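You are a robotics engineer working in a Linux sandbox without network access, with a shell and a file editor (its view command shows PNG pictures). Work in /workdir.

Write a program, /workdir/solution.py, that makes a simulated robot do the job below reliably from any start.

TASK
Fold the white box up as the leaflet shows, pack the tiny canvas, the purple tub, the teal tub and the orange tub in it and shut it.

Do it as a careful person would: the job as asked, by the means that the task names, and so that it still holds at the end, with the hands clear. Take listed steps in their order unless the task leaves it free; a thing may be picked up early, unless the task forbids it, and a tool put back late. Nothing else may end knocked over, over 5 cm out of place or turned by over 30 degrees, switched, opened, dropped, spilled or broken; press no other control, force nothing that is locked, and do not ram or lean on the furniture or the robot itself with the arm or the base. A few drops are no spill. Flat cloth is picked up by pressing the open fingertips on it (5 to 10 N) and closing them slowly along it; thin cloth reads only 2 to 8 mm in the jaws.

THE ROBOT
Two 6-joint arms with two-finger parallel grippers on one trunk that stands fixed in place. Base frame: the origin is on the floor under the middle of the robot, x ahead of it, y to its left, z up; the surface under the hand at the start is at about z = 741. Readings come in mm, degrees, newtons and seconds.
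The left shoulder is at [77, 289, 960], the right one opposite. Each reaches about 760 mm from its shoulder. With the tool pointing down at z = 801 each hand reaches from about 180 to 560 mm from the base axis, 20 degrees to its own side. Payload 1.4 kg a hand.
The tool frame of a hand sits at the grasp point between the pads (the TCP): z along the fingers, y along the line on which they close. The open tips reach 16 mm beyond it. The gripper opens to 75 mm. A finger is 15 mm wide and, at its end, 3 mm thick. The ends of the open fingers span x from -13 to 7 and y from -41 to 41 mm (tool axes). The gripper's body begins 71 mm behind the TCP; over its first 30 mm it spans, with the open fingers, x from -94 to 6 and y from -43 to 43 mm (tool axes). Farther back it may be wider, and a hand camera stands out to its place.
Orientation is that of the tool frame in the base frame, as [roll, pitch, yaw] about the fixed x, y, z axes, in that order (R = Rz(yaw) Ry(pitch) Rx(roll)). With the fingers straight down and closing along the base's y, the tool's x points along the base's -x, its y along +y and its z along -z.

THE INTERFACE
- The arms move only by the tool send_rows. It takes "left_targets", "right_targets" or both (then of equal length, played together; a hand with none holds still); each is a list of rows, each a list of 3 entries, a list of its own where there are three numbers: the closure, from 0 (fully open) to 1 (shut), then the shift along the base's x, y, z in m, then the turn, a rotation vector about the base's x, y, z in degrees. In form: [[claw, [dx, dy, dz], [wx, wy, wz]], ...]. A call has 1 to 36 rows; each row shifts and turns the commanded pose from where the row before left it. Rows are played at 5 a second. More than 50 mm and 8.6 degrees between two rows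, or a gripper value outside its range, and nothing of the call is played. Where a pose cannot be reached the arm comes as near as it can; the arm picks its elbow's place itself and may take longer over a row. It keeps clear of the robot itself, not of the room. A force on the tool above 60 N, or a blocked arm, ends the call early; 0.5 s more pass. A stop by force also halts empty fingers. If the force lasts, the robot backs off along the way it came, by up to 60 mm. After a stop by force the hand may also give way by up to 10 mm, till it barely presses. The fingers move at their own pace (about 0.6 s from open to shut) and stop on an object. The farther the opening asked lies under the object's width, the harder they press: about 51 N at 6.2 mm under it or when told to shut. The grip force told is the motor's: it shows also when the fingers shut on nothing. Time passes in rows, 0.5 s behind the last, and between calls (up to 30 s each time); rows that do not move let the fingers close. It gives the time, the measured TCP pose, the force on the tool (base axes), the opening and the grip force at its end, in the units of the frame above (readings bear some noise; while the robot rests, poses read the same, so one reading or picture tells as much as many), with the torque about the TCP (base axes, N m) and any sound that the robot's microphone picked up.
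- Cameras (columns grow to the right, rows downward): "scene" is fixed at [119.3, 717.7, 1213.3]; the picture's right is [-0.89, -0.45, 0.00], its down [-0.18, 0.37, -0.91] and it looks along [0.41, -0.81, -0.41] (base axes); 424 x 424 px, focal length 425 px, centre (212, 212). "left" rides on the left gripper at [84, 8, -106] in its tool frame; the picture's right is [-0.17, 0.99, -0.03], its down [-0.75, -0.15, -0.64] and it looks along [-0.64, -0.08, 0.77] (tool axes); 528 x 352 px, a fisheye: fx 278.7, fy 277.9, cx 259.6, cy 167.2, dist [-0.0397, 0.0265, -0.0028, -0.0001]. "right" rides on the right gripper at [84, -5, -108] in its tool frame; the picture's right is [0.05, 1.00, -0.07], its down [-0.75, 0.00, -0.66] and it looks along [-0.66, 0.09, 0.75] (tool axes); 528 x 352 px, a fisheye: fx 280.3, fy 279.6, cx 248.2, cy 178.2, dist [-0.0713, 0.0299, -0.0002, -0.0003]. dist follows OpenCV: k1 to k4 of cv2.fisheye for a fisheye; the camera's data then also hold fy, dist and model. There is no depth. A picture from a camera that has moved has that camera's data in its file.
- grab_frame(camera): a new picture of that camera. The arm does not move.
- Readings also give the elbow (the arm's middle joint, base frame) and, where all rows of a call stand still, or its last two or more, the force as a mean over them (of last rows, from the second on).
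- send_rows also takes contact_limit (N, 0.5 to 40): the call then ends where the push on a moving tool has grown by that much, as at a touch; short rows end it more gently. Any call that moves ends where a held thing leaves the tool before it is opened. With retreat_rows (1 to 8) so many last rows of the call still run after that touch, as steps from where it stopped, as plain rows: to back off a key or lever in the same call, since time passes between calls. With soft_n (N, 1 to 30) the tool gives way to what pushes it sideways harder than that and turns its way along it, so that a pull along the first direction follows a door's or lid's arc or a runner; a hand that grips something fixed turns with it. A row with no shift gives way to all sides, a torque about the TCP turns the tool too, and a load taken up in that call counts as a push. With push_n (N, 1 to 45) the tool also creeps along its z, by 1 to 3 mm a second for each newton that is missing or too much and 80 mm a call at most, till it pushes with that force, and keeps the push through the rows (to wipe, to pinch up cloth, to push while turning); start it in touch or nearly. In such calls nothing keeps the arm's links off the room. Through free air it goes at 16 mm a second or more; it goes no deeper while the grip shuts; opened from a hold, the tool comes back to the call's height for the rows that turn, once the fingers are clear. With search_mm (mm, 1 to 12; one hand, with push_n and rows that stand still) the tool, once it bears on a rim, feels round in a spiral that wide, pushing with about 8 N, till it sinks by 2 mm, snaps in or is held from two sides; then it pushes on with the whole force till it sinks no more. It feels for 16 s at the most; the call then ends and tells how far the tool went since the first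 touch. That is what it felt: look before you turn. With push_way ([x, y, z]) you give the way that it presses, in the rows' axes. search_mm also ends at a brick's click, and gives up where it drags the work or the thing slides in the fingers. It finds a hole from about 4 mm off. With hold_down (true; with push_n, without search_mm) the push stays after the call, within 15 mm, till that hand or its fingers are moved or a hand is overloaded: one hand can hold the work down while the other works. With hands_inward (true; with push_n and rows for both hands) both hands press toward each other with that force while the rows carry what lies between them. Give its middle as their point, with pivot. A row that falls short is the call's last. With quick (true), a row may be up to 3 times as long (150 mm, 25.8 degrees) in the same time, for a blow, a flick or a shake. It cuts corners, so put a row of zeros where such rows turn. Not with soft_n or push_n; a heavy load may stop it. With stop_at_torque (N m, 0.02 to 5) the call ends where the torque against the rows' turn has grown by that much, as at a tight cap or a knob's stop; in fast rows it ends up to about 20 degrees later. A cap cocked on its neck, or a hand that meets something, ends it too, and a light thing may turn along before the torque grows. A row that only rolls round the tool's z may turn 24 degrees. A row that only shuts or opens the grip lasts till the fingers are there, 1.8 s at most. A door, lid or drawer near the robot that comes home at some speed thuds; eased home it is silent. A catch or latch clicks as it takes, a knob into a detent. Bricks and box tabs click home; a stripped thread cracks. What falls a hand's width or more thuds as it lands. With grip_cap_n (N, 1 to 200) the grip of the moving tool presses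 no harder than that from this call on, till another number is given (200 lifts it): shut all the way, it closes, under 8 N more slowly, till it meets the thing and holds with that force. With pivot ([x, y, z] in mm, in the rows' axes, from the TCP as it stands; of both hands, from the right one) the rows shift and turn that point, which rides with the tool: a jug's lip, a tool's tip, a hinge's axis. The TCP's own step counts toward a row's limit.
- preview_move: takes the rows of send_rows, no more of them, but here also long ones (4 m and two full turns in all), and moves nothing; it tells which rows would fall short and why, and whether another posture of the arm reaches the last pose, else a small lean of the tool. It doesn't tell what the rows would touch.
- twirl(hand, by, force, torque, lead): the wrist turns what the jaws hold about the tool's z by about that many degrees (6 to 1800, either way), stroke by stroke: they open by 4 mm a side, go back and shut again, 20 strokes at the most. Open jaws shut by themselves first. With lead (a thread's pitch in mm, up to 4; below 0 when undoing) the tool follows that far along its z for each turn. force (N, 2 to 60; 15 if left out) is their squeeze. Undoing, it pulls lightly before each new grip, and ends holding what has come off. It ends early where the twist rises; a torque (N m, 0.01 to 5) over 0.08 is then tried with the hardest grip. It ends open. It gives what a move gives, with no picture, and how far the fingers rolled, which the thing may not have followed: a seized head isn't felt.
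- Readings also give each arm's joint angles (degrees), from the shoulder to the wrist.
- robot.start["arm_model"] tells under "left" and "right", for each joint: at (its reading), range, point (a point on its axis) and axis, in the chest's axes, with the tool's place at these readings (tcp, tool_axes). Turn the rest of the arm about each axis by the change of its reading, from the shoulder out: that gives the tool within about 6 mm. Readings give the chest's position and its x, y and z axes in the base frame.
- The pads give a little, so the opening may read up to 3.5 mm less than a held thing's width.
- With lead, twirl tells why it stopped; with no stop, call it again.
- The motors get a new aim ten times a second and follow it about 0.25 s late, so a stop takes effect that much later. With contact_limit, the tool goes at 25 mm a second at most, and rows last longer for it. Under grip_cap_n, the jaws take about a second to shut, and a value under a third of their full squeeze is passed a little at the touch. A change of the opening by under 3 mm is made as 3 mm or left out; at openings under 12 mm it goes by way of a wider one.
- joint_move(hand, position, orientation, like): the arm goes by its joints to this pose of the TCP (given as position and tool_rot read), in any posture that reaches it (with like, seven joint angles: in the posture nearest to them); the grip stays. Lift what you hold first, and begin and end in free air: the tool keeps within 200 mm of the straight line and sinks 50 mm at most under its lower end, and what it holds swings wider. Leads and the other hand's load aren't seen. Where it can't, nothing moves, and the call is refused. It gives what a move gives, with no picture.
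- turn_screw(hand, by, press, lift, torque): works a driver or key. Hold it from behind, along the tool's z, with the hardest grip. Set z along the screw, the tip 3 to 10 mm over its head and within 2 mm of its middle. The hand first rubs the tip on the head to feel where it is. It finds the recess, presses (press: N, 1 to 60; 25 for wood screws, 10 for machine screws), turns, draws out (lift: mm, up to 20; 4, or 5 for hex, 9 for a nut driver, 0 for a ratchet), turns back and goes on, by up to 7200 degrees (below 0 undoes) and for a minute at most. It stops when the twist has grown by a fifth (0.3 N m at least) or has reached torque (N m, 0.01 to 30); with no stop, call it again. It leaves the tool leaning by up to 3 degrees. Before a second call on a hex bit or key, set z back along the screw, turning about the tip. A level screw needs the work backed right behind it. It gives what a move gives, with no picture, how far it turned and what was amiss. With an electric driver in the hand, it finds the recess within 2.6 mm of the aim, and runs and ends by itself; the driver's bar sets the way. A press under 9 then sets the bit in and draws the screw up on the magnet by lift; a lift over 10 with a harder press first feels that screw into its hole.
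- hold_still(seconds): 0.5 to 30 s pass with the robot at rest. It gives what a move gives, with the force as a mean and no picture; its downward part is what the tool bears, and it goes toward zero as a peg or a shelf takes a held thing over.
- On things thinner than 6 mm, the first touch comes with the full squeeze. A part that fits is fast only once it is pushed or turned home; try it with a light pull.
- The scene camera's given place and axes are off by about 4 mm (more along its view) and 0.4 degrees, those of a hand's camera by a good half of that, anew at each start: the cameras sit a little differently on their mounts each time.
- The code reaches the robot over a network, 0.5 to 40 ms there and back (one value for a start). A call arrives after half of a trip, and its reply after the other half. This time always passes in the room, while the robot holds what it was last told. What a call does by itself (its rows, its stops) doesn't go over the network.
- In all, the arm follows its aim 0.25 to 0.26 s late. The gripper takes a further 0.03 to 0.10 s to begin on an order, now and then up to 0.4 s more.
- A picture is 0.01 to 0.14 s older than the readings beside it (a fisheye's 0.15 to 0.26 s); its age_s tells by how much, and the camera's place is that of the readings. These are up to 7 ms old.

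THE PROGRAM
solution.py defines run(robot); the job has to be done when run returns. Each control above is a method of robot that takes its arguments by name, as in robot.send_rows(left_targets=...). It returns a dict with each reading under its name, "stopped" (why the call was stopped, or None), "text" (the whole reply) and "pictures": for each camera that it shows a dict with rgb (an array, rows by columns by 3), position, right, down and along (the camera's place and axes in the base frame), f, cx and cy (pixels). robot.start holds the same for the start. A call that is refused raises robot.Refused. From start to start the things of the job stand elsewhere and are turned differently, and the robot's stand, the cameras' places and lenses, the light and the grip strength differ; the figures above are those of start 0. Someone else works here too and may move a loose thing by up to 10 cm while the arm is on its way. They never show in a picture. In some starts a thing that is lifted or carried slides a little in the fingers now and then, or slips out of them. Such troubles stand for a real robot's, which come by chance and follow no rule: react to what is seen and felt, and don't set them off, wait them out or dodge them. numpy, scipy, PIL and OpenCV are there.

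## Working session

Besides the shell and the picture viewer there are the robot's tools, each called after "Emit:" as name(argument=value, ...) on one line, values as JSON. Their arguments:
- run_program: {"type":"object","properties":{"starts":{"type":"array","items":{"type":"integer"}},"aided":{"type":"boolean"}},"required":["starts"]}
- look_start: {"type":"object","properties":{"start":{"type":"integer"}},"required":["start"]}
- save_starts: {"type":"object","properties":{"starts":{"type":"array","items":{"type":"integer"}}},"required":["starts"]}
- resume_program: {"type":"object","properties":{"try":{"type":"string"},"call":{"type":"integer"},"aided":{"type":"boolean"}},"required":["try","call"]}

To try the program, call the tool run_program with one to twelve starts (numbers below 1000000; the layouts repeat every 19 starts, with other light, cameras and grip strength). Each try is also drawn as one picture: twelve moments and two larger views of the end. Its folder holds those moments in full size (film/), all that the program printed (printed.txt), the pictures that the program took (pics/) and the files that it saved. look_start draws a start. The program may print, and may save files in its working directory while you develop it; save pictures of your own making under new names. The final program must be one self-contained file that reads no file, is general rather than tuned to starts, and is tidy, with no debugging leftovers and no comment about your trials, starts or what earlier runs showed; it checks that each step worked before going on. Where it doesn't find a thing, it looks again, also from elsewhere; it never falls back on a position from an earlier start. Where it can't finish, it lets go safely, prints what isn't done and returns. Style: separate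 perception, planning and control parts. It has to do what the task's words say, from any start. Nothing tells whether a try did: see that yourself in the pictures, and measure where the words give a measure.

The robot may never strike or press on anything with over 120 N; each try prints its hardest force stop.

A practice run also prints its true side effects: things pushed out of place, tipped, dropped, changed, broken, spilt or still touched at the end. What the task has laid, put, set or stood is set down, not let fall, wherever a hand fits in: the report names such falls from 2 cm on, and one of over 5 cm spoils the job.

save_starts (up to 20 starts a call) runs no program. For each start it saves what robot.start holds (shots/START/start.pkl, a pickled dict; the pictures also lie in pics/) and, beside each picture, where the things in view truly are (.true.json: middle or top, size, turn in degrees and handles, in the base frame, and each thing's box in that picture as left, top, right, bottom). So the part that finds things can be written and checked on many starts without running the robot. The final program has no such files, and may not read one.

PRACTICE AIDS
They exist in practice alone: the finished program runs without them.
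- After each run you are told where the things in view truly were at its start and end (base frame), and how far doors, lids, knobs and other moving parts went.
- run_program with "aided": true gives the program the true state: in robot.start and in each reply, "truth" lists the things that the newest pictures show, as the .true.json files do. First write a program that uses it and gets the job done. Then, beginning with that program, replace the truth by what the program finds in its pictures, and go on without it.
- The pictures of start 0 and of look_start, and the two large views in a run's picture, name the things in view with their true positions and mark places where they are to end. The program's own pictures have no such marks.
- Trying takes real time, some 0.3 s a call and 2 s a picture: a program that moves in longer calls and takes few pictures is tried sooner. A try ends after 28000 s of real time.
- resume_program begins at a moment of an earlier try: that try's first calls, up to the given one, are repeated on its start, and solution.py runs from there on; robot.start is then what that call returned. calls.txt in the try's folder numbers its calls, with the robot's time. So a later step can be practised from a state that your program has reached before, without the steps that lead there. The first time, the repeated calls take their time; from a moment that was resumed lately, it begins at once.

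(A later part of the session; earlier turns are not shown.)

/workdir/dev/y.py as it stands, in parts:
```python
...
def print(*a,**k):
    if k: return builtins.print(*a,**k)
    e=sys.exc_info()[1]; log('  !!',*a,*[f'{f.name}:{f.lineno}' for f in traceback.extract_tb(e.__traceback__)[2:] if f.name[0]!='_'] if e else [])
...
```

```bash
cd /workdir/dev; cat ../src/d_control.py; cat ../src/b_arm.py
```

```text
# ========================================================================================= control

def between(start, goal, step, turn=8.0):
    """Poses on the straight way from one pose to another, the first left out."""
    w = turn_of(goal.R @ start.R.T)
    count = int(max(norm(goal.p - start.p) / step, norm(w) / turn)) + 1
    return [Pose(start.p + (goal.p - start.p) * k / count, rot(w * k / count) @ start.R, goal.gap) for k in range(1, count + 1)]


class Hands:
    """Moves the two hands through true poses and keeps the newest readings."""

    def __init__(self, robot):
        self.robot, self.reading = robot, robot.start
        self.arms = {hand: Arm(hand, robot.start['chest position']) for hand in HANDS}
        self.sent = {hand: self.read(hand) for hand in HANDS}
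        self.scene_errors, self.clicks, self.unsure = np.zeros(6), 0, set()

    def read(self, hand):
        """The pose as the motors tell it."""
        R = Rotation.from_euler('xyz', self.reading[hand + '_tool_rot'], degrees=True).as_matrix()
        return Pose(vec(*self.reading[hand + '_position']), R, self.reading[hand + '_finger_gap'])

    def pose(self, hand):
        p, R, gap = self.read(hand)
        return Pose(*self.arms[hand].actual(p, R, self.sent[hand]), gap)

    def aim(self, hand):
        p, R, gap = self.sent[hand]
        return Pose(*self.arms[hand].actual(p, R), gap)

    def force(self, hand):
        return vec(*self.reading.get(hand + '_mean force', self.reading[hand + '_contact_force']))

    def move(self, hand, *poses, **options):
        self.move_both({hand: poses}, **options)

    def move_both(self, ways, step=30.0, turn=8.0, rest=0, **options):
        """Goes straight from pose to pose, by `step` mm and `turn` degrees a row at most, then stands for `rest` rows."""
        self.play({hand: self.motor_poses(hand, poses, step, turn) for hand, poses in ways.items()}, rest, options)

    def play(self, rows, rest, options):
        count = max(len(poses) for poses in rows.values()) + rest
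        rows = {hand: poses + poses[-1:] * (count - len(poses)) for hand, poses in rows.items()}
        for first in range(0, count, 36):
            self.send({hand: poses[first:first + 36] for hand, poses in rows.items()}, options)

    def grip(self, hand, gap, rest=1, **options):
        self.send({hand: [self.sent[hand]._replace(gap=gap)] * (1 + rest)}, options)

    def rise(self, hand, height):
        self.move(hand, self.arms[hand].raised(self.aim(hand), height))
        self.hang_free(hand)

    def hang_free(self, hand):
        """A stop leaves the motors' aim in doubt; in free air it is what they read."""
        if hand in self.unsure:
            self.grip(hand, self.sent[hand].gap)
            self.sent[hand] = self.read(hand)._replace(gap=self.sent[hand].gap)
            self.unsure.remove(hand)

    def approach(self, hand, goal):
        """Goes straight to a pose nearby, with the sag that the arm shows now made up for, and settles there."""
        aim = shifted(goal, Z * np.clip(self.aim(hand).p[2] - self.pose(hand).p[2], 0, 8))
        self.move(hand, aim if self.arms[hand].reaches(aim) else goal, step=12, rest=1)
        self.settle(hand, goal)

    def settle(self, hand, goal, within=1.3, most=12.0):
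        """Asks for more than the goal, by `most` mm at the most, till the soft arm has got there."""
        for _ in range(3):
            miss = goal.p - self.pose(hand).p
            if norm(miss) < within:
                break
            aim = self.aim(hand)
            extra = aim.p + miss - goal.p
            aim = shifted(aim, miss - extra * max(0.0, 1 - most / max(norm(extra), 1e-6)))
            if self.arms[hand].reaches(aim):
                self.move(hand, aim, rest=1)

    def motor_poses(self, hand, poses, step, turn):
        arm, last, asked = self.arms[hand], self.aim(hand), [self.sent[hand]]
        for goal in poses:
            for pose in between(last, goal, step, turn):
                p, R = arm.nominal(pose.p, pose.R)
                if arm.margin(p, R) < 0.3:
                    raise Trouble(f'the {hand} hand cannot reach {np.round(pose.p)}')
                asked += between(asked[-1], Pose(p, R, pose.gap), 49.0, 8.5)
            last = goal
        return asked[1:]

    def aim_after_stop(self, hand):
        """A stop sets the motors' aim to where the arm is, but for a little of its downward push."""
        return shifted(self.read(hand), -Z * np.clip(self.force(hand)[2] / 2, 0, 10))

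    def send(self, poses, options):
        targets = {}
        for hand, way in poses.items():
            targets[hand + '_targets'] = [
                [float(np.clip(1 - b.gap / OPEN, 0, 1)), ((b.p - a.p) / 1000).tolist(), turn_of(b.R @ a.R.T).tolist()]
                for a, b in zip([self.sent[hand]] + way, way)]
        try:
            self.reading = self.robot.send_rows(**targets, **options)
        except self.robot.Refused as refusal:
            raise Trouble(f'a move was refused: {refusal}')
        self.clicks += self.reading['text'].count('click')
        short = self.reading['stopped'] or ('out of reach' in self.reading['text'] and 'out of reach')
        ways = {**{hand: [self.sent[hand]] * len(way) for hand in HANDS}, **poses}
        self.sent = {hand: self.aim_after_stop(hand)._replace(gap=way[-1].gap) if short else way[-1] for hand, way in ways.items()}
        self.unsure.update(HANDS if short else ())
        if short and 'left the tool' in short:
            # Card that gives way between the fingers reads like a lost load; whoever carries a thing checks the gap.
            row = re.search(r'row (\d+)', self.reading['text'])
            done = min(int(row.group(1)) if row else 1, len(way) - 1)
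            self.play({hand: between(self.sent[hand], way[done], 12.0, 2.5) + way[done + 1:] for hand, way in ways.items()}, 0, options)
        elif short:
            raise Trouble(f'a move ended early: {short}')
# ======================================================================================= arm model

OPEN = 75.0
TIP_REACH = 16.0
FINGER_END = 3.0
BODY = vec(160, 785, 860)  # the robot's own shelf: how far ahead it reaches, and between which heights


class Arm:
    """Kinematics of one arm, with the errors that lie between its motors' readings and its true pose."""

    UPPER, FORE, DROP = 264.0, vec(245, 0, 60), 74.0
    WRIST_TO_TCP = vec(44, 0, 166.3)
    LIMITS = np.array([[-148, 173], [-88, 118], [17, 175], [-88, 88], [2, 178], [-118, 118]], float)
    STIFFNESS = vec(4.0, 5.0, 3.5, 0.22, 0.21, 0.17)  # N m for each degree that a motor is held off its aim
    # Errors: six joint offsets, shift and tilt of the base, sag of two wrist joints (degrees per N m),
    # three link lengths, shift and turn of the camera on its bracket.
    ERROR_MEAN = np.r_[0, 0.8, np.zeros(8), -0.9, 0.65, 0.85, np.zeros(9)]
    ERROR_SPREAD = np.r_[.7, 1, 1, 1.5, 1.5, 1.5, 6, 3, 4, .4, .4, .2, .3, 1.5, 1.5, 1.5, 2.5, 2.5, 2.5, .4, .4, .4]
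    # Capsules (two ends and a radius) in the frames of the fingers, the tool and the links behind it.
    FINGER = [(0, 1.5, 13, 0, 12, -62, 7), (-12, 3, 0, -45, 12, -45, 7), (0, 20, -68, -90, 20, -68, 12)]
    LINKS = [[(-20, 22, -88, -70, 22, -88, 24), (-20, -22, -88, -70, -22, -88, 24), (-6, -42, -82, -6, 42, -82, 12),
              (-44, 0, -100, -44, 0, -170, 36), (-10, 0, -131, 94, 0, -119, 16)],
             [(24, 0, -6, 0, 0, -6, 28)],
             [(71, 0, -3, 65, 0, 28, 34), (50, 0, 40, 0, 0, 74, 36)],
             [(11, 0, -2, -192, 0, 85, 48), (-275, 0, 32, -233, 0, 55, 80)]]

    def __init__(self, hand, chest):
        self.side = 1.0 if hand == 'left' else -1.0
        self.base = vec(*chest) + vec(60, 300 * self.side, 0)
        self.errors = self.ERROR_MEAN.copy()

    def chain(self, q):
        """The TCP, the tool's axes, and each joint's place and axis."""
        R = rot_z(-self.side * q[0])
        shoulder, pitch_axis = self.base + R[:, 0] * 20, R[:, 1]
        R = R @ rot_y(q[1])
        elbow = shoulder + R[:, 2] * self.UPPER
        R = R @ rot_y(q[2] - 90)
        knuckle = elbow + R @ self.FORE
        R = R @ rot_y(q[3] - 90)
        wrist, tilt_axis = knuckle - R[:, 2] * self.DROP, self.side * R[:, 0]
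        R = R @ rot_x(self.side * (q[4] - 90))
        roll_axis = self.side * R[:, 2]
        R = R @ rot_z(self.side * q[5]) @ DOWN
        return (wrist + R @ self.WRIST_TO_TCP, R, np.array([self.base, shoulder, elbow, knuckle, wrist, wrist]),
                np.array([-self.side * Z, pitch_axis, pitch_axis, pitch_axis, tilt_axis, roll_axis]))

    def joints(self, p, R):
        """The joint angles for a pose; beyond the arm's length the elbow comes out past its limit."""
        wrist = p - R @ self.WRIST_TO_TCP - self.base
        azimuth = atan2(wrist[1], wrist[0])
        M = rot_z(-azimuth) @ R @ DOWN
        tilt, pitch, roll = np.degrees(np.arcsin(np.clip(-M[1, 2], -1, 1))), atan2(M[0, 2], M[2, 2]), atan2(M[1, 0], M[1, 1])
        out, up = np.hypot(*wrist[:2]) - 20 + self.DROP * sin(pitch), wrist[2] + self.DROP * cos(pitch)
        fore = norm(self.FORE)
        bend = np.degrees(np.arccos(np.clip((out ** 2 + up ** 2 - self.UPPER ** 2 - fore ** 2) / (2 * self.UPPER * fore), -1, 1)))
        shoulder = atan2(out, up) - atan2(fore * sin(bend), self.UPPER + fore * cos(bend))
        elbow = bend + atan2(self.FORE[2], self.FORE[0])
        return vec(-self.side * azimuth, shoulder, elbow, pitch - shoulder - elbow + 180, 90 + self.side * tilt, self.side * roll)

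    def margin(self, p, R):
        """How many degrees the tightest joint has left at a pose; those of a nearly straight elbow count for little."""
        q = self.joints(p, R)
        return float(min(np.minimum(q - self.LIMITS[:, 0], self.LIMITS[:, 1] - q).min(), 1 + (q[2] - 14) ** 2 / 150))

    def reaches(self, pose, margin=1.0):
        return self.margin(*self.nominal(pose.p, pose.R)) > margin

    def raised(self, pose, height):
        """A pose moved up, with the tool leaning outward as far as the arm's length asks for it."""
        pose, azimuth = shifted(pose, Z * height), self.azimuth(pose.p)
        leaning = (turned(pose, tip_of(pose), vec(sin(azimuth), -cos(azimuth), 0) * lean) for lean in range(0, 25, 4))
        return next((pose for pose in leaning if self.reaches(pose, 2.7)), pose)

    def azimuth(self, p):
        return atan2(p[1] - self.base[1], p[0] - self.base[0])

    def loaded_joints(self, p, R, aim=None):
        """The joint angles for a pose, and the torques (N m) on two wrist joints: of weight, and of a missed aim."""
        q = self.joints(p, R)
        _, _, at, axes = self.chain(q)
        masses = [(0.45, (at[3] + at[4]) / 2), (0.4, at[4] + R[:, 2] * 10), (0.7, at[4] + R[:, 2] * 80)]
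        levers = [sum(kg * (middle - at[j]) for kg, middle in masses[j - 3:]) for j in (3, 4)]
        torques = 9.81e-3 * vec(*(lever[0] * axis[1] - lever[1] * axis[0] for lever, axis in zip(levers, axes[3:5])))
        if aim is not None:
            torques += ((q - self.joints(aim.p, aim.R)) * self.STIFFNESS)[3:5]
        return q, torques

    def bent(self, q, torques, errors):
        """Where the tool truly is at these joint readings, for a set of errors."""
        q = q + errors[:6]
        q[3:5] += errors[11:13] * torques
        p, R, at, _ = self.chain(q)
        p = p + errors[13:16] @ unit(np.diff(at[1:5], axis=0))
        tilt = rot_x(errors[9]) @ rot_y(errors[10])
        return self.base + errors[6:9] + tilt @ (p - self.base), tilt @ R

    def actual(self, p, R, aim=None):
        """The true pose for a pose that the motors read."""
        return self.bent(*self.loaded_joints(p, R, aim), self.errors)

    def pressing(self, pose, force, point=None):
        """The aim with which the soft arm, held at a pose, exerts a force at a point (the fingertips if none)."""
        q = self.joints(*self.nominal(pose.p, pose.R))
        p, R, at, axes = self.chain(q)
        lever = pose.R[:, 2] * TIP_REACH if point is None else point - pose.p
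        torques = (axes * np.cross(p + lever - at, force)).sum(1) / 1000
        bent_p, bent_R, _, _ = self.chain(q + torques * (1 / self.STIFFNESS + np.r_[0, 0, 0, self.errors[11:13], 0]))
        return Pose(pose.p + bent_p - p, bent_R @ R.T @ pose.R, pose.gap)

    def nominal(self, p, R, rounds=3):
        """The pose to ask of the motors for a true pose."""
        asked_p, asked_R = p, R
        for _ in range(rounds):
            if self.margin(asked_p, asked_R) < -6:
                break
            true_p, true_R = self.actual(asked_p, asked_R)
            asked_p, asked_R = asked_p + p - true_p, R @ true_R.T @ asked_R
        return asked_p, asked_R

    def capsules(self, pose):
        """The arm's bulk at a pose: first both fingers (six capsules), then the gripper and the links."""
        p, R, gap = pose
        _, _, at, axes = self.chain(self.joints(p, R))
        ahead, fore = self.side * axes[4], unit(at[3] - at[2])
        frames = [(R, p + R[:, 1] * gap / 2), (R * [1, -1, 1], p - R[:, 1] * gap / 2), (R, p),
                  (np.c_[ahead, np.cross(ahead, R[:, 2]), -R[:, 2]], at[4]),
                  (np.c_[ahead, axes[3], unit(at[3] - at[4])], at[4]),
                  (np.c_[fore, axes[3], np.cross(fore, axes[3])], at[3])]
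        parts = [np.array(part, float) for part in [self.FINGER, self.FINGER] + self.LINKS]
        return np.vstack([np.c_[c[:, :3] @ M.T + o, c[:, 3:6] @ M.T + o, c[:, 6]] for c, (M, o) in zip(parts, frames)])

    def own_bulk(self, pose):
        """The arm's capsules as the robot reckons them when it keeps clear of itself."""
        return self.capsules(Pose(*self.nominal(pose.p, pose.R, 1), pose.gap))


def tips_at(point, R, gap):
    """The pose that puts the middle between the fingertips over a point, their lowest corner at its height."""
    corners = np.array([(x, y * (gap / 2 + FINGER_END), TIP_REACH) for x in (-6, 6.5) for y in (-1, 1)]) @ R.T
    return Pose(point - vec(*(R[:2, 2] * TIP_REACH), corners[:, 2].min()), R, gap)


def tip_of(pose):
    """The middle between the fingertips."""
    return pose.p + pose.R[:, 2] * TIP_REACH


def with_tip(point, R, gap):
    return Pose(point - R[:, 2] * TIP_REACH, R, gap)


def shifted(pose, shift):
    return pose._replace(p=pose.p + shift)


def turned(pose, pivot, turn):
    M = rot(turn)
    return Pose(pivot + M @ (pose.p - pivot), M @ pose.R, pose.gap)
```

```bash
cd /workdir/dev; cat cs.py; python3 cs.py '079'; ./tr 79 41 86 135
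```

```text
import glob,re,sys,numpy as np
np.set_printoptions(precision=1,suppress=True,linewidth=200)
R=[]
for f in sorted(glob.glob(f'../runs/{sys.argv[1]}_*/trace.txt')):
    L=[l.split() for l in open(f)]; k=0
    for a,b in zip(L,L[1:]):
        if b[2].startswith(('crease','travel')): k=0
        if a[2].startswith('land') and b[2].startswith('catch') and len(b)>8:
            T=[np.array([[float(x) for x in t.split(',')] for t in l[4:6]]) for l in (a,b)]; c=T[0].mean(0)
            name,ax,sg,cr,w=('flap',1,-1,283.8,45.2) if c[1]<-280 else ('top',1,1,131.7,54.3) if c[1]>100 else ('nf'[int(c[0]>0)]+'w',0,np.sign(c[0]),82.7,45.3) if c[1]<-150 else ('nf'[int(c[0]>0)]+'s',0,np.sign(c[0]),86,52)
            (p0,o0),(p1,o1)=(np.sort(t[:,ax]*sg) for t in T); g,aim=map(float,b[6][1:].split('/'))
            R.append((name,k,o0-1.5-cr-w,cr-p0-1.5,o0-o1,p1-p0,o1-1.5-cr-w,g-aim-8,int(b[7][1:]),f.split('/')[2])); k+=1
for n in ('ns','fs','top','flap','nw','fw'):
    for first in (1,0):
        A=np.array([r[2:9] for r in R if r[0]==n and (r[1]==0)==first])
        if not len(A): continue
        ok=A[:,5]>-1.5; pin=~ok&(A[:,6]>9); rode=~ok&~pin&(A[:,4]<-2); stuck=~ok&~pin&~rode
        print(n,'first' if first else 'later',len(A),'ok',ok.sum(),'pin',pin.sum(),'rode',rode.sum(),'stuck',stuck.sum(),*(['clear',np.percentile(A[ok|pin,2],[0,10,50,90]),'pinslide',np.percentile(A[:,3],[10,50,90]),'edge',np.percentile(A[ok|pin,4],[0,50,100]),'gap',np.percentile(A[ok,5],[10,50,90])] if first and ok.any() else []))
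ns first 11 ok 7 pin 4 rode 0 stuck 0 clear [4.5 5.1 6.6 7.5] pinslide [ 3.8  5.3 12.3] edge [1.3 4.6 5.7] gap [2.8 6.  6.2]
ns later 16 ok 3 pin 9 rode 4 stuck 0
fs first 12 ok 8 pin 3 rode 1 stuck 0 clear [ 5.9  6.4  8.1 10.5] pinslide [ 2.9  4.3 10.9] edge [-4.2 -0.5  4.2] gap [3.7 4.8 6.5]
fs later 20 ok 0 pin 1 rode 6 stuck 13
top first 8 ok 7 pin 1 rode 0 stuck 0 clear [4.9 5.2 6.8 8.2] pinslide [2.3 3.3 5.9] edge [1.4 2.6 4.5] gap [4.9 6.1 8. ]
top later 2 ok 1 pin 1 rode 0 stuck 0
flap first 8 ok 8 pin 0 rode 0 stuck 0 clear [5.9 5.9 6.8 8.4] pinslide [2.6 3.2 5.1] edge [0.5 1.6 2.9] gap [2.6 5.9 7. ]
nw first 9 ok 7 pin 2 rode 0 stuck 0 clear [3.3 3.9 5.7 8.4] pinslide [ 2.4  5.9 11.2] edge [ 0.6  5.3 10.6] gap [4.2 4.8 6.8]
nw later 7 ok 2 pin 3 rode 2 stuck 0
fw first 8 ok 8 pin 0 rode 0 stuck 0 clear [5.2 6.  7.5 9.8] pinslide [2.3 3.4 5.2] edge [-1.7 -0.1  2. ] gap [2.7 5.  6. ]
#87 travel r -84,-350,153 -86,-273,152 g74.7/75 f0 F1,-1,0 
#88 travel l 124,240,180 197,216,181 g74.7/75 f0 F-2,0,-1 
#89 travel r 147,0,13 76,1,13 g67.7/68 f0 F0,1,-1 
#93 approach r 149,2,5 78,3,7 g67.7/68 f0 F-2,-1,0 
#94 land r 146,-1,-4 75,-0,-1 g67.7/68 f0 F0,0,26 
#95 catch r 135,0,-3 86,0,-1 g46.2/44 f11 F1,1,25 
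#96 lift_off r 135,-0,9 88,-0,10 g44.0/44 f0 F4,4,-1 
#97 approach r 150,1,5 79,2,8 g68.1/68 f0 F-1,0,1 
#98 land r 148,-0,-3 77,0,-0 g67.7/68 f0 F-2,-2,25 
#99 catch r 137,-0,-3 89,-0,-1 g45.1/44 f4 F0,0,25 
#100 lift_off r 136,-1,7 89,-1,8 g44.0/44 f0 F1,1,-1 
#101 approach r 151,2,5 80,2,9 g68.1/68 f0 F-1,-2,0 
#102 settle r 152,1,3 81,2,8 g68.1/68 f0 F0,0,1 
#103 land r 149,-1,-3 79,0,1 g67.7/68 f0 F-4,-2,26 
#104 catch r 144,-0,-3 97,-0,-1 g44.0/44 f0 F0,0,25 
#105 lift_off r 143,-1,7 96,-0,9 g44.4/44 f0 F-1,-1,0 
#106 approach r 148,0,4 76,0,7 g68.5/68 f0 F2,1,0 
#107 settle r 152,2,6 80,3,9 g68.5/68 f0 F-2,-1,1 
#108 settle r 149,1,3 78,2,6 g68.5/68 f0 F1,0,0 
#109 land r 148,-2,-3 78,-1,-0 g67.7/68 f0 F-4,-3,26 
#110 catch r 138,-1,-3 89,-1,-1 g45.9/44 f3 F0,-1,25 
#111 lift_off r 136,-3,6 90,-2,8 g42.9/44 f0 F0,0,0 
#112 approach r 151,0,5 80,1,10 g68.1/68 f0 F-1,0,1 
#113 settle r 151,1,3 80,2,7 g68.1/68 f0 F-2,-1,0 
#114 land r 147,-2,-4 77,-1,1 g67.3/68 f0 F-4,-2,28 
#115 catch r 144,-1,-3 96,-1,-1 g44.8/44 f4 F-1,-1,25 
#116 lift_off r 143,-4,7 96,-3,9 g44.0/44 f0 F0,0,0 
#117 approach r 149,0,5 78,1,9 g68.1/68 f0 F-1,-1,0 
#118 settle r 150,1,4 79,1,7 g68.1/68 f0 F-2,-1,1 
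#119 land r 147,-2,-3 76,-1,0 g67.7/68 f0 F-4,-2,25 
#120 catch r 136,-1,-3 89,-1,-1 g44.4/44 f2 F0,-1,25 
#121 lift_off r 137,-2,7 90,-2,9 g44.0/44 f0 F1,0,0 
#122 let_go l 123,240,180 197,216,180 g74.7/75 f0 F0,1,0 
#123 let_go l 123,241,179 197,217,180 g74.7/75 f0 F0,0,1 
#124 let_go r 136,-2,6 89,-1,8 g44.0/44 f0 F0,0,0 
#125 let_go r 149,-2,6 77,-1,9 g69.2/69 f0 F0,0,0 
#126 let_go r 150,-1,65 78,-1,68 g69.2/69 f0 F-3,-2,0 
#127 travel l 56,231,220 129,207,221 g74.7/75 f0 F1,0,0 
#128 travel r -37,-304,180 -111,-280,180 g75.1/75 f0 F1,0,0 
#132 travel l 132,376,154 181,437,154 g74.7/75 f0 F0,0,0 
#133 travel r 45,-239,181 -28,-215,181 g75.1/75 f0 F-2,1,0 
#134 travel l 77,44,15 148,44,15 g67.7/68 f0 F0,-1,1 
```

```bash
cd /workdir/dev; cat n.py y.py | head -150; ./tr 79 41 136 260 | grep -E "land|catch|travel"
```

```text
# ---- dev harness
import pickle, builtins, glob, traceback, time, sys
np.set_printoptions(precision=1,suppress=True,linewidth=220)
_LOG=[]
def log(*a): builtins.print(*a,**(dict(file=_LOG[0],flush=True) if _LOG else {}))
TRUE={'far side':'left side','near side':'right side','far front ear':'left front ear','near front ear':'right front ear','far back ear':'left back ear','near back ear':'right back ear','front':'front wall','top':'wall top','inner':'inner wall','back':'back wall','lid':'lid','flap':'lid flap','far wing':'left lid wing','near wing':'right lid wing'}
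def short(n): return ''.join(w[0] for w in n.split()) if ' ' in n else n
class Spy:
    def __init__(s,r):
        s.r=r; s.start={k:v for k,v in r.start.items() if k!='truth'}; s.Refused=r.Refused; s.n=0; s.angles={}; s.box=None; s.items={}; s.fresh=set(); s.tilt=0; s.z=None; s.k=0; s.note(r.start); s.f=open('shots.bin','wb')
    def note(s,o):
        T={t['name'].replace('white box ',''):t for t in o.get('truth') or []}
        for k,v in TRUE.items():
            if v in T: s.angles[k]=T[v]['now']; s.fresh.add(k)
        for k,t in T.items():
            if 'tub' in k or 'canvas' in k or 'leaflet' in k: s.items[k]=t
        if s.box and 'back wall' not in T:
            if 'lid' in T:
                q=s.box.local(vec(*T['lid']['pivot'])); s.angles['back']=atan2(q[2]-.8,-79.7-q[1]) if 'white box' in T and q[2]>6 else s.angles.get('back',0)
        if 'white box' in T:
            t=T['white box']; s.tilt=t['tilt']; s.fresh.add('floor')
            if s.z is None: s.z=t['centre'][2]-.8
            b=Box((0,0,0),0,s.angles); A=[vec(0,0,0)];B=[t['centre']]
            for k,v in TRUE.items():
                if v in T and 'wing' not in k and 'ear' not in k: A.append(b.hinge(k)[0]);B.append(T[v]['pivot'])
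            A,B=np.array(A)[:,:2],np.array(B)[:,:2]; a,c=A-A.mean(0),B-B.mean(0); y0=wrap(t['yaw']+180)
            y=atan2(np.sum(a[:,0]*c[:,1]-a[:,1]*c[:,0]),np.sum(a*c)) if len(A)>2 else y0; y=np.clip(y,y0-.5,y0+.5)
            c=np.clip(B.mean(0)-rot_z(y)[:2,:2]@A.mean(0),B[0]-.5,B[0]+.5); s.box=Box((*c,s.z),y,s.angles)
        elif s.box: s.box=s.box.folded(s.angles)
        s.T=T
    def send_rows(s,**k):
        s.n+=1; s.fresh=set(); o=s.r.send_rows(**k)
        extra=[l for l in o['text'].split('\n') if not l.startswith(('left_','right_','chest','t:','stops so far','heard: click')) and 'joints allow' not in l]
        if extra and 'left the tool' not in str(extra): log(f'  #{s.n}',str(extra)[:170])
        o.pop('truth',None); return o
    def hold_still(s,**k): s.n+=1; return s.r.hold_still(**k)
    def grab_frame(s,camera):
        s.n+=1; o=s.r.grab_frame(camera=camera); s.note(o); o.pop('truth',None); return o
_view_init=View.__init__
def _vi(v,name,pic,H):
    _view_init(v,name,pic,H); s=H.robot; v.k=s.k; s.k+=1
    tag='/'.join(f.name for f in traceback.extract_stack()[:-1] if f.name not in('<module>','run','view','<listcomp>','main','w') and 'solution' in f.filename)
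    pickle.dump(dict(cam=name,pic=pic,tag=tag,n=s.n,o={k:x for k,x in H.reading.items() if k not in('pictures','text','truth')},sent={h:tuple(H.sent[h]) for h in HANDS},T=s.T,box=s.box and (s.box.origin,s.box.yaw,dict(s.angles)),items=dict(s.items),
        extra={**{h:H.arms[h].errors for h in HANDS},'scene':H.scene_errors},gauge=getattr(s,'gauge',None)),s.f); s.f.flush()
View.__init__=_vi
import zlib,base64
DRY=False; TRUTH=True; UNTIL=None; STATE=None; STATES=None; ONLY=None
def gauged(J):
    r=J.robot; b,tb=Box(*r.gauge[0]),Box(*r.gauge[1]); return Box(b.at(*tb.local(r.box.origin)),r.box.yaw+b.yaw-tb.yaw,r.box.angles)
def true_place(J,n):
    r=J.robot; b,tb=Box(*r.gauge[0]),Box(*r.gauge[1]); t=r.items[n]; return Place(b.at(*tb.local(vec(*t['centre'][:2],t['foot_top_z'][0]))),t['yaw']+b.yaw-tb.yaw)
def I(v): return ','.join(f'{x:.0f}' for x in np.ravel(v)).replace('-0','0')
_solve=Calibration.solve
def _s(C):
    b=_solve(C); r=C.hands.robot; r.gauge=((b.origin,b.yaw),(r.box.origin,r.box.yaw)); return b
Calibration.solve=_s
_survey=Worker.survey
def _sv(J,hand,expected=None,*a,**k):
    bad=''
    try: _survey(J,hand,expected,*a,**k)
    except Trouble as e:
        bad=' LOST'
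        if not TRUTH: log('  lost',J.robot.k); raise
    b,t=J.world.box,gauged(J); r=J.robot; A=lambda b,n:b.angles[n]+(n=='inner')*b.angles['top']
    pickle.dump(dict(k=r.k,hand=hand,expected=expected,before=getattr(J,'before',None),true=(t.origin,t.yaw,t.angles)),r.g); r.g.flush(); J.before=(t.origin,t.yaw,t.angles)
    log(f"  s{r.k} {I(t.origin[:2])}/{t.yaw:.0f} e{I((b.origin-t.origin)[:2])}",*[f"{short(n)}={A(t,n):.0f}"+(f"({A(b,n)-A(t,n):+.0f})" if abs(A(b,n)-A(t,n))>2.5 else '') for n in NAMES if n!='top' and (n in (expected or ()) or abs(A(b,n)-A(t,n))>6)],bad,*['TILT']*(r.tilt>3))
    if TRUTH: J.world.box=t.moved(b.origin,b.yaw) if norm(b.origin-t.origin)<4 and abs(b.yaw-t.yaw)<1.5 else t
    return J.world.box
Worker.survey=_sv
_sb=search_box
def search_box(*a): log('  SEARCHBOX'); return _sb(*a)
_se=Carrier.search
def _se2(J,n): log('  SEARCH',n); _se(J,n)
Carrier.search=_se2
_carry=Carrier.carry
def _c(J,P):
    n=P.name; was=J.world.things[n].p; _carry(J,P); t=true_place(J,n)
    log(f"  {n[:4]} {P.hand[0]}{np.degrees(np.arccos(-P.take.R[2,2])):.0f} {I(was[:2])}>{I(P.goal.p[:2])} c{P.cost:.0f} off {I(t.p-P.goal.p)} e{I((J.world.things[n].p-t.p)[:2])}",*[f"TILT{J.robot.items[n]['tilt']}"]*(J.robot.items[n]['tilt']>3))
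Carrier.carry=_c
def save_state(J,name):
    W=J.world; r=J.robot; B=lambda b:b and (b.origin,b.yaw,b.angles)
    D=dict(step=name,n=r.n,errors={h:J.arms[h].errors for h in HANDS},scene=J.hands.scene_errors,sent={h:tuple(J.hands.sent[h]) for h in HANDS},box=B(W.box),work=B(J.work),table=W.table and W.table.__dict__,
           things={k:tuple(v) for k,v in W.things.items()},spy=dict(angles=r.angles,items=r.items,z=r.z,gauge=getattr(r,'gauge',None)),spybox=B(r.box))
    open(f'state_{name}.txt','w').write(f'{r.n} '+base64.b64encode(zlib.compress(pickle.dumps(D))).decode())
def load_state(J,text):
    D=pickle.loads(zlib.decompress(base64.b64decode(text))); W=J.world; r=J.robot
    for h in HANDS: J.arms[h].errors=D['errors'][h]; J.hands.sent[h]=Pose(*D['sent'][h])
    J.hands.scene_errors=D['scene']; W.box=Box(*D['box']); J.work=Box(*D['work']); W.table=Table.__new__(Table); W.table.__dict__=D['table']; W.things={k:Place(*v) for k,v in D['things'].items()}
    r.__dict__.update(D['spy']); r.box=Box(*D['spybox']); r.n=D['n']; return D['step']
def print(*a,**k):
    if k: return builtins.print(*a,**k)
    e=sys.exc_info()[1]; log('  !!',*a,*[f'{f.name}:{f.lineno}' for f in traceback.extract_tb(e.__traceback__)[2:] if f.name[0]!='_'] if e else [])
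def run(robot):
    _LOG.append(open('log.txt','w')); r=Spy(robot); r.g=open('surveys.bin','wb'); J=Job(r); r.J=J; t0=time.time(); steps=J.steps()
    global STATE
    if STATES: STATE=STATES[min(STATES,key=lambda t:abs(t-robot.start['t']))]
    if STATE: first=load_state(J,STATE); steps=steps[[s.__name__ for s in steps].index(first):]
    try:
        for s in steps:
            if ONLY and s.__name__ not in ONLY: continue
            save_state(J,s.__name__); log(f"{s.__name__} #{r.n} t{J.hands.reading['t']:.0f}")
            if not J.attempt(s): log('GAVE UP'); J.let_go(); break
            if s.__name__=='look_round': log('  work',I(J.work.origin),'box',I(J.world.box.origin),*[n for n in THINGS if n not in J.world.things])
            if s.__name__==UNTIL: break
        log(f"END #{r.n} t{J.hands.reading['t']:.0f} real {time.time()-t0:.0f}")
    except Exception as e:
        log('ERR',f'#{r.n} k{r.k}',repr(e),*[f'{f.name}:{f.lineno}' for f in traceback.extract_tb(e.__traceback__)[1:]])
        if not DRY: [J.view(c) for c in CAMERAS]
_cr=Folder.crease
def _cr2(J,st,*a): log('  *',short(st.name),st.hand[0],st.along,st.slant,Astride(J.space(st.hand,st.name),J.world.box,st,25).most_lean()); _cr(J,st,*a)
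Folder.crease=_cr2
_catch=Folder.catch
def _ca(J,A,tilt):
    if DRY: J.land(A,True,tilt); J.hands.move(A.stance.hand,A.catching(tilt)); return A.width+A.inset+3
    n=J.robot.n; g=_catch(J,A,tilt)
    if J.robot.n-n>7: log(f'  catch{J.robot.n-n}')
    return g
Folder.catch=_ca
_room=roomiest
def roomiest(rate,options,enough):
    b=_room(rate,options,enough)
    if isinstance(b[0],Drawing): w=b[0]; log('  draw',w.hand[0],short(w.wall),I(w.box.origin[:2]),'lean',I([np.degrees(np.arccos(-p.R[2,2])) for p in (w.take[0],w.draw[0],w.leave)]),f'room{b[1]:.0f}')
    return b
_travel=Worker.travel
def _t(J,hand,goal,rest=1,**k):
    try: _travel(J,hand,goal,rest,**k)
    except Trouble as e:
        if 'free way' in str(e):
            S=J.space(hand,**k)
            for nm,p in (('from',J.hands.aim(hand)),('to',goal)):
                o=[]
                for z in (0,30,60,90):
                    q=shifted(p,Z*z); C=S.arm.capsules(q); o.append(I([S.arm.margin(*S.arm.nominal(q.p,q.R)),capsule_gap(C,S.other),body_gap(C),point_gap(C,S.obstacles)]))
                log('  ',nm,I(p.p),'joint,other,body,obst',*o)
        raise
Worker.travel=_t
_ps=side_angle
def side_angle(b,p):
    a=_ps(b,p) if not DRY else 180; log(f'  @{a:.0f}'); return a
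TRACE=(); PICS=False; SHOW=()
_send=Hands.send
def _sd(H,poses,options):
    try: _send(H,poses,options)
    finally:
        r=H.robot; fr=[f for f in traceback.extract_stack() if 'solution' in f.filename and f.name not in('<module>','run','_sd','send','play','move','move_both','grip') and f.name[0]!='_']
        if getattr(r,'gauge',None) and not DRY:
          on=any(f.name in TRACE for f in fr) and fr[-1].name not in ('travel','settle')
          if on and PICS: [r.J.view(c) for c in (poses if PICS is True else PICS)]
          b=gauged(r.J)
#140 land l 76,49,-1 146,49,-3 g67.3/68 f0 F1,-2,24 
#141 catch l 84,47,-1 135,47,-2 g47.4/44 f12 F0,1,23 
#147 land l 74,47,-1 144,46,-3 g67.3/68 f0 F0,0,24 
#148 catch l 83,46,-1 133,46,-2 g46.2/44 f12 F1,0,24 
#152 land l 76,49,-1 147,49,-3 g67.7/68 f0 F-2,-1,26 
#153 catch l 85,48,-1 133,48,-3 g44.8/44 f5 F0,0,24 
#157 land l 76,50,0 147,50,-3 g67.3/68 f0 F-4,0,25 
#158 catch l 93,49,-1 140,49,-3 g44.0/44 f2 F-1,1,25 
#164 land l 77,49,-1 147,49,-3 g67.7/68 f0 F-2,0,24 
#165 catch l 85,49,-1 133,48,-3 g45.1/44 f4 F0,0,24 
#169 land l 76,50,0 147,50,-3 g67.7/68 f0 F-4,0,25 
#170 catch l 92,48,-2 139,48,-3 g44.8/44 f4 F0,0,25 
#177 travel l -45,176,181 32,177,181 g75.1/75 f0 F1,-1,0 
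#178 travel r -122,-278,182 -182,-229,182 g75.1/75 f0 F1,-1,0 
#182 travel r -88,-348,153 -88,-270,153 g75.1/75 f0 F-2,0,-1 
#183 travel l 130,242,182 203,216,181 g75.1/75 f0 F-2,0,-1 
#184 travel r 146,-45,16 75,-45,16 g68.1/68 f0 F0,0,0 
#190 land r 145,-48,-3 75,-48,-1 g67.7/68 f0 F0,0,25 
#191 catch r 135,-48,-3 86,-48,-1 g45.9/44 f12 F1,1,25 
#195 land r 147,-49,-3 77,-48,-0 g67.3/68 f0 F-3,-2,27 
#196 catch r 136,-49,-3 88,-48,-1 g44.8/44 f5 F0,0,26 
#200 land r 147,-50,-3 77,-49,1 g67.3/68 f0 F-4,-1,28 
#201 catch r 142,-49,-3 95,-49,-1 g44.4/44 f2 F-1,-1,26 
#205 land r 147,-50,-3 77,-49,-0 g67.3/68 f0 F-4,-1,27 
#206 catch r 135,-50,-3 87,-49,-1 g44.8/44 f4 F0,0,25 
#210 land r 147,-50,-4 77,-49,1 g67.0/68 f0 F-5,-2,29 
#211 catch r 143,-49,-4 95,-49,-1 g44.4/44 f3 F0,-1,26 
#216 land r 145,-50,-3 75,-49,0 g67.3/68 f0 F-3,-2,27 
#217 catch r 136,-49,-3 88,-49,-1 g45.1/44 f5 F-1,0,26 
#224 travel l -42,175,182 35,175,181 g75.1/75 f0 F0,0,0 
#225 travel r -146,-198,232 -185,-130,231 g75.1/75 f0 F1,0,0 
#229 travel l 151,375,154 201,435,154 g75.1/75 f0 F-2,-1,0 
#230 travel r 35,-240,181 -37,-212,181 g75.1/75 f0 F-1,0,0 
#231 travel l 77,-4,15 148,-5,15 g68.1/68 f0 F0,1,0 
#237 land l 77,-5,-1 148,-5,-2 g68.1/68 f0 F-2,0,22 
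#238 catch l 87,-6,-1 135,-6,-2 g45.5/44 f6 F0,0,23 
#242 land l 78,-4,-0 150,-4,-3 g68.1/68 f0 F-3,-1,25 
#243 catch l 91,-4,-2 139,-5,-3 g44.8/44 f2 F-1,0,24 
#247 land l 80,-3,0 150,-4,-4 g67.7/68 f0 F-4,-1,26 
#248 catch l 98,-4,-2 145,-4,-4 g44.4/44 f1 F0,0,24 
#252 land l 81,-4,-0 151,-5,-3 g67.7/68 f0 F-4,-1,24 
#253 catch l 91,-5,-1 139,-5,-3 g44.4/44 f3 F0,0,23 
#257 land l 81,-3,0 151,-3,-3 g67.3/68 f0 F-3,-1,25 
#258 catch l 97,-3,-2 144,-3,-4 g44.0/44 f0 F-1,0,24 
```

```bash
cd /workdir/dev; ls ../runs/079_start41 ../runs/079_start41/pics | head -120 | tr '\n' ' '; cat ../runs/079_start41/log.txt | head -40
```

```text
../runs/079_start41: calls.txt film film.png log.txt pics printed.txt shots.bin solution.py state_fold_first_side.txt state_look_round.txt state_make_room.txt surveys.bin trace.txt  ../runs/079_start41/pics: 000_left.json 000_left.png 000_right.json 000_right.png 000_scene.json 000_scene.png 001_left.json 001_left.png 002_right.json 002_right.png 003_scene.json 003_scene.png 006_left.json 006_left.png 008_right.json 008_right.png 011_left.json 011_left.png 013_right.json 013_right.png 016_left.json 016_left.png 018_right.json 018_right.png 021_left.json 021_left.png 023_right.json 023_right.png 026_left.json 026_left.png 028_right.json 028_right.png 032_left.json 032_left.png 036_right.json 036_right.png 040_left.json 040_left.png 044_right.json 044_right.png 045_scene.json 045_scene.png 048_right.json 048_right.png 064_right.json 064_right.png 068_left.json 068_left.png 070_left.json 070_left.png 083_left.json 083_left.png 087_right.json 087_right.png 105_right.json 105_right.png 110_right.json 110_right.png 111_left.json 111_left.png 112_scene.json 112_scene.png 153_left.json 153_left.png 154_right.json 154_right.png 155_scene.json 155_scene.png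 160_left.json 160_left.png 161_right.json 161_right.png 162_scene.json 162_scene.png 207_left.json 207_left.png 208_right.json 208_right.png 209_scene.json 209_scene.png 214_right.json 214_right.png 215_left.json 215_left.png 216_scene.json 216_scene.png 257_left.json 257_left.png 258_right.json 258_right.png 259_scene.json 259_scene.png 264_left.json 264_left.png 265_right.json 265_right.png 266_scene.json 266_scene.png look_round #0 t0
  work 380,65,735 box 329,-56,735
make_room #36 t68
  oran r0 527,-111>564,-304 c0 off 0,3,0 e3,-3
  teal l0 568,155>564,224 c1 off -36,-33,0 e-1,0
  teal l0 527,192>564,224 c0 off -2,-1,0 e0,4
  tiny r12 551,-166>540,-400 c1 off 0,0,0 e1,0
fold_first_side #86 t172
  * fs r 0 0 48
  s28 329,-56/18 e0,3 
  !! fold first side: the edge of the far side could not be caught crease:1788 catch:1768
  SEARCHBOX
  s31 326,-57/19 e0,0 
  * fs l -45 0 56
  s34 326,-57/19 e0,0 
  !! fold first side: the edge of the far side could not be caught crease:1788 catch:1768
  SEARCHBOX
  s37 322,-58/20 e-1,1 
  * fs r 45 0 48
  s40 322,-58/20 e0,0 
  !! fold first side: the edge of the far side could not be caught crease:1788 catch:1768
  SEARCHBOX
  s43 318,-60/20 e-2,0 
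  * fs l 0 12 56
  s46 318,-60/20 e0,-1 
  !! fold first side: the edge of the far side could not be caught crease:1788 catch:1768
GAVE UP
END #271 t508 real 582
```

```bash
cd /workdir/dev; cat > cs2.py <<'E'
import glob,sys,numpy as np
for f in sorted(glob.glob(f'../runs/{sys.argv[1]}_*/trace.txt')):
    L=[l.split() for l in open(f)]; out=[]; last=None
    for a,b in zip(L,L[1:]):
        if a[2].startswith('land') and b[2].startswith('catch') and len(b)>8:
            T=[np.array([[float(x) for x in t.split(',')] for t in l[4:6]]) for l in (a,b)]; c=T[0].mean(0)
            name,ax,sg,cr,w=('flap',1,-1,283.8,45.2) if c[1]<-280 else ('top',1,1,131.7,54.3) if c[1]>100 else ('nf'[int(c[0]>0)]+'w',0,np.sign(c[0]),82.7,45.3) if c[1]<-150 else ('nf'[int(c[0]>0)]+'s',0,np.sign(c[0]),86,52)
            (p0,o0),(p1,o1)=(np.sort(t[:,ax]*sg) for t in T); g,aim=map(float,b[6][1:].split('/'))
            out.append((f'| {name} ' if name!=last else '')+f'{g-aim-8:+.0f}f{b[7][1:]}o{o0-o1:.0f}p{p1-p0:.0f}'); last=name
    if out: print(f.split('/')[2][:3]+':'+f.split('/')[2][9:],*out[:22])
E
python3 cs2.py '07[0-9]' | cut -c1-330
```

```text
072:20 | fs +6f20o7p3 | ns +6f22o5p5 | top +6f22o7p3 | flap +7f22o6p3 | nw +4f21o8p4 | fw +5f22o9p2
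072:25 | fs +6f21o5p5 | ns +5f19o5p7 | top +8f21o6p2 | flap +5f19o7p4 | nw +8f23o4p5 | fw +5f23o7p4
072:26 | fs +6f20o8p3 | ns +4f23o6p6 | top +7f20o7p1 | flap +6f21o7p3 | nw +3f19o4p9 | fw +3f22o10p4
072:27 | fs +6f22o6p3 | ns +6f22o7p3 | top +8f20o5p4 | flap +6f21o5p6 | nw +5f22o5p6 | fw +7f21o6p4
072:30 | fs +5f21o8p2 | ns +6f22o6p3 | top +6f19o7p3 | flap +5f15o7p5 | nw +4f20o6p6 | fw +3f20o8p5
072:31 | fs +5f20o6p4 | ns +4f25o8p3 | top +6f14o7p3 | flap +6f24o6p3 | nw +6f24o6p5 | fw +5f26o9p1
072:32 | fs +6f22o6p3 | ns +2f18o8p6 | top +3f18o8p5 | flap +6f22o6p5 | nw -8f6o11p12 -6f10o10p12 -8f1o5p18 -3f18o5p14 -8f0o7p16 -8f0o11p14 -7f0o7p16 -7f0o12p11 -7f0o10p13 -8f0o4p20 -6f0o11p11 -8f0o3p21 -6f3o9p13 -7f5o8p15 -7f7o6p18 -7f0o12p12 -8f0o9p16 -7f5o7p16
072:33 | fs +6f25o5p4 | ns +6f19o6p4 | top +6f23o6p4 | flap +5f25o6p5 | nw +5f22o4p6 | fw +5f22o7p4
072:34 | ns +5f22o5p6 | fs +7f20o4p5 | top +5f20o6p5 | flap +6f19o6p4 | nw +5f21o6p4 | fw +5f21o7p4
072:35 | fs -3f24o10p9 -1f13o9p8 | ns +3f24o6p6 | top -2f24o9p9 +8f20o6p2 | flap +4f18o7p4 | nw +4f25o7p5 | fw +6f25o8p2
072:36 | fs +0f19o10p5 | ns -2f19o9p8 +2f17o8p6 | top +1f16o10p6 | flap +1f17o11p5 | nw -3f21o10p8 -2f23o10p8 +2f18o7p7 | fw +3f20o8p4
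072:37 | fs +6f20o7p3 | ns +6f20o5p5 | top +7f24o6p3 | flap +5f24o6p4 | nw -1f21o4p12 | fw +6f25o9p0
077:32 | flap +7f22o6p4 +2f17o7p7 | nw +2f20o6p8 | fw +6f21o5p4
079:40 | ns +6f20o7p3 | fs +7f20o6p2 | top +5f22o8p3 | flap +7f21o7p2 | nw +5f22o11p0 | fw +5f22o9p2
079:41 | fs -6f11o10p11 -7f4o10p12 -8f0o5p18 -6f3o11p11 -7f4o4p19 -8f2o10p13 -5f12o11p9 -6f12o11p10 -7f5o14p9 -8f2o6p17 -7f4o14p8 -7f4o7p16 -6f12o10p11 -7f5o11p12 -8f2o5p18 -7f4o12p10 -8f3o4p19 -7f5o9p13 -6f6o13p10 -7f2o11p12 -8f1o5p18 -8f3o12p11
079:42 | fs +4f23o8p3 | ns +4f23o7p4 | top +6f21o7p2 | flap +4f22o9p4 | nw +4f22o4p8 | fw +3f20o10p2
079:43 | fs +4f21o8p4 | ns -3f13o6p12 -3f14o4p15 -2f18o1p17 -0f14o-1p18 -6f13o8p13 -3f14o5p14 -7f3o15p8 -7f5o13p11 -1f14o2p14 -2f20o7p12 -2f21o6p12 -2f22o4p13 -7f5o6p16 -7f2o11p13 -2f18o3p14 -3f15o8p11 -2f23o4p14 -2f16o0p17 -2f20o0p18 +0f14o-1p16 | top -2f23o8p10
079:49 | fs +6f20o6p3 | ns +6f20o4p5 | top +6f16o7p3 | flap +6f20o7p3 | nw +4f20o6p6 | fw +7f20o6p3
079:50 | fs +4f26o7p4 | ns +6f24o5p4 | top +7f21o5p3 | flap +3f22o8p5 | nw +5f23o7p4 | fw +5f26o5p5
079:52 | fs +6f25o7p4 | ns +2f24o7p6 | top +5f23o7p4 | flap +6f24o6p4 | nw +5f20o6p5 | fw +2f17o10p5
079:55 | fs +4f23o8p4 | ns +3f24o7p5 | top +8f18o5p3 | flap +7f20o6p3 | nw +6f21o3p6 | fw +6f24o6p4
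079:56 | fs +5f20o6p4 | ns +6f20o5p4 | top +8f21o6p2 | flap +7f24o6p3 | nw +8f21o5p3 | fw +5f25o8p3
```

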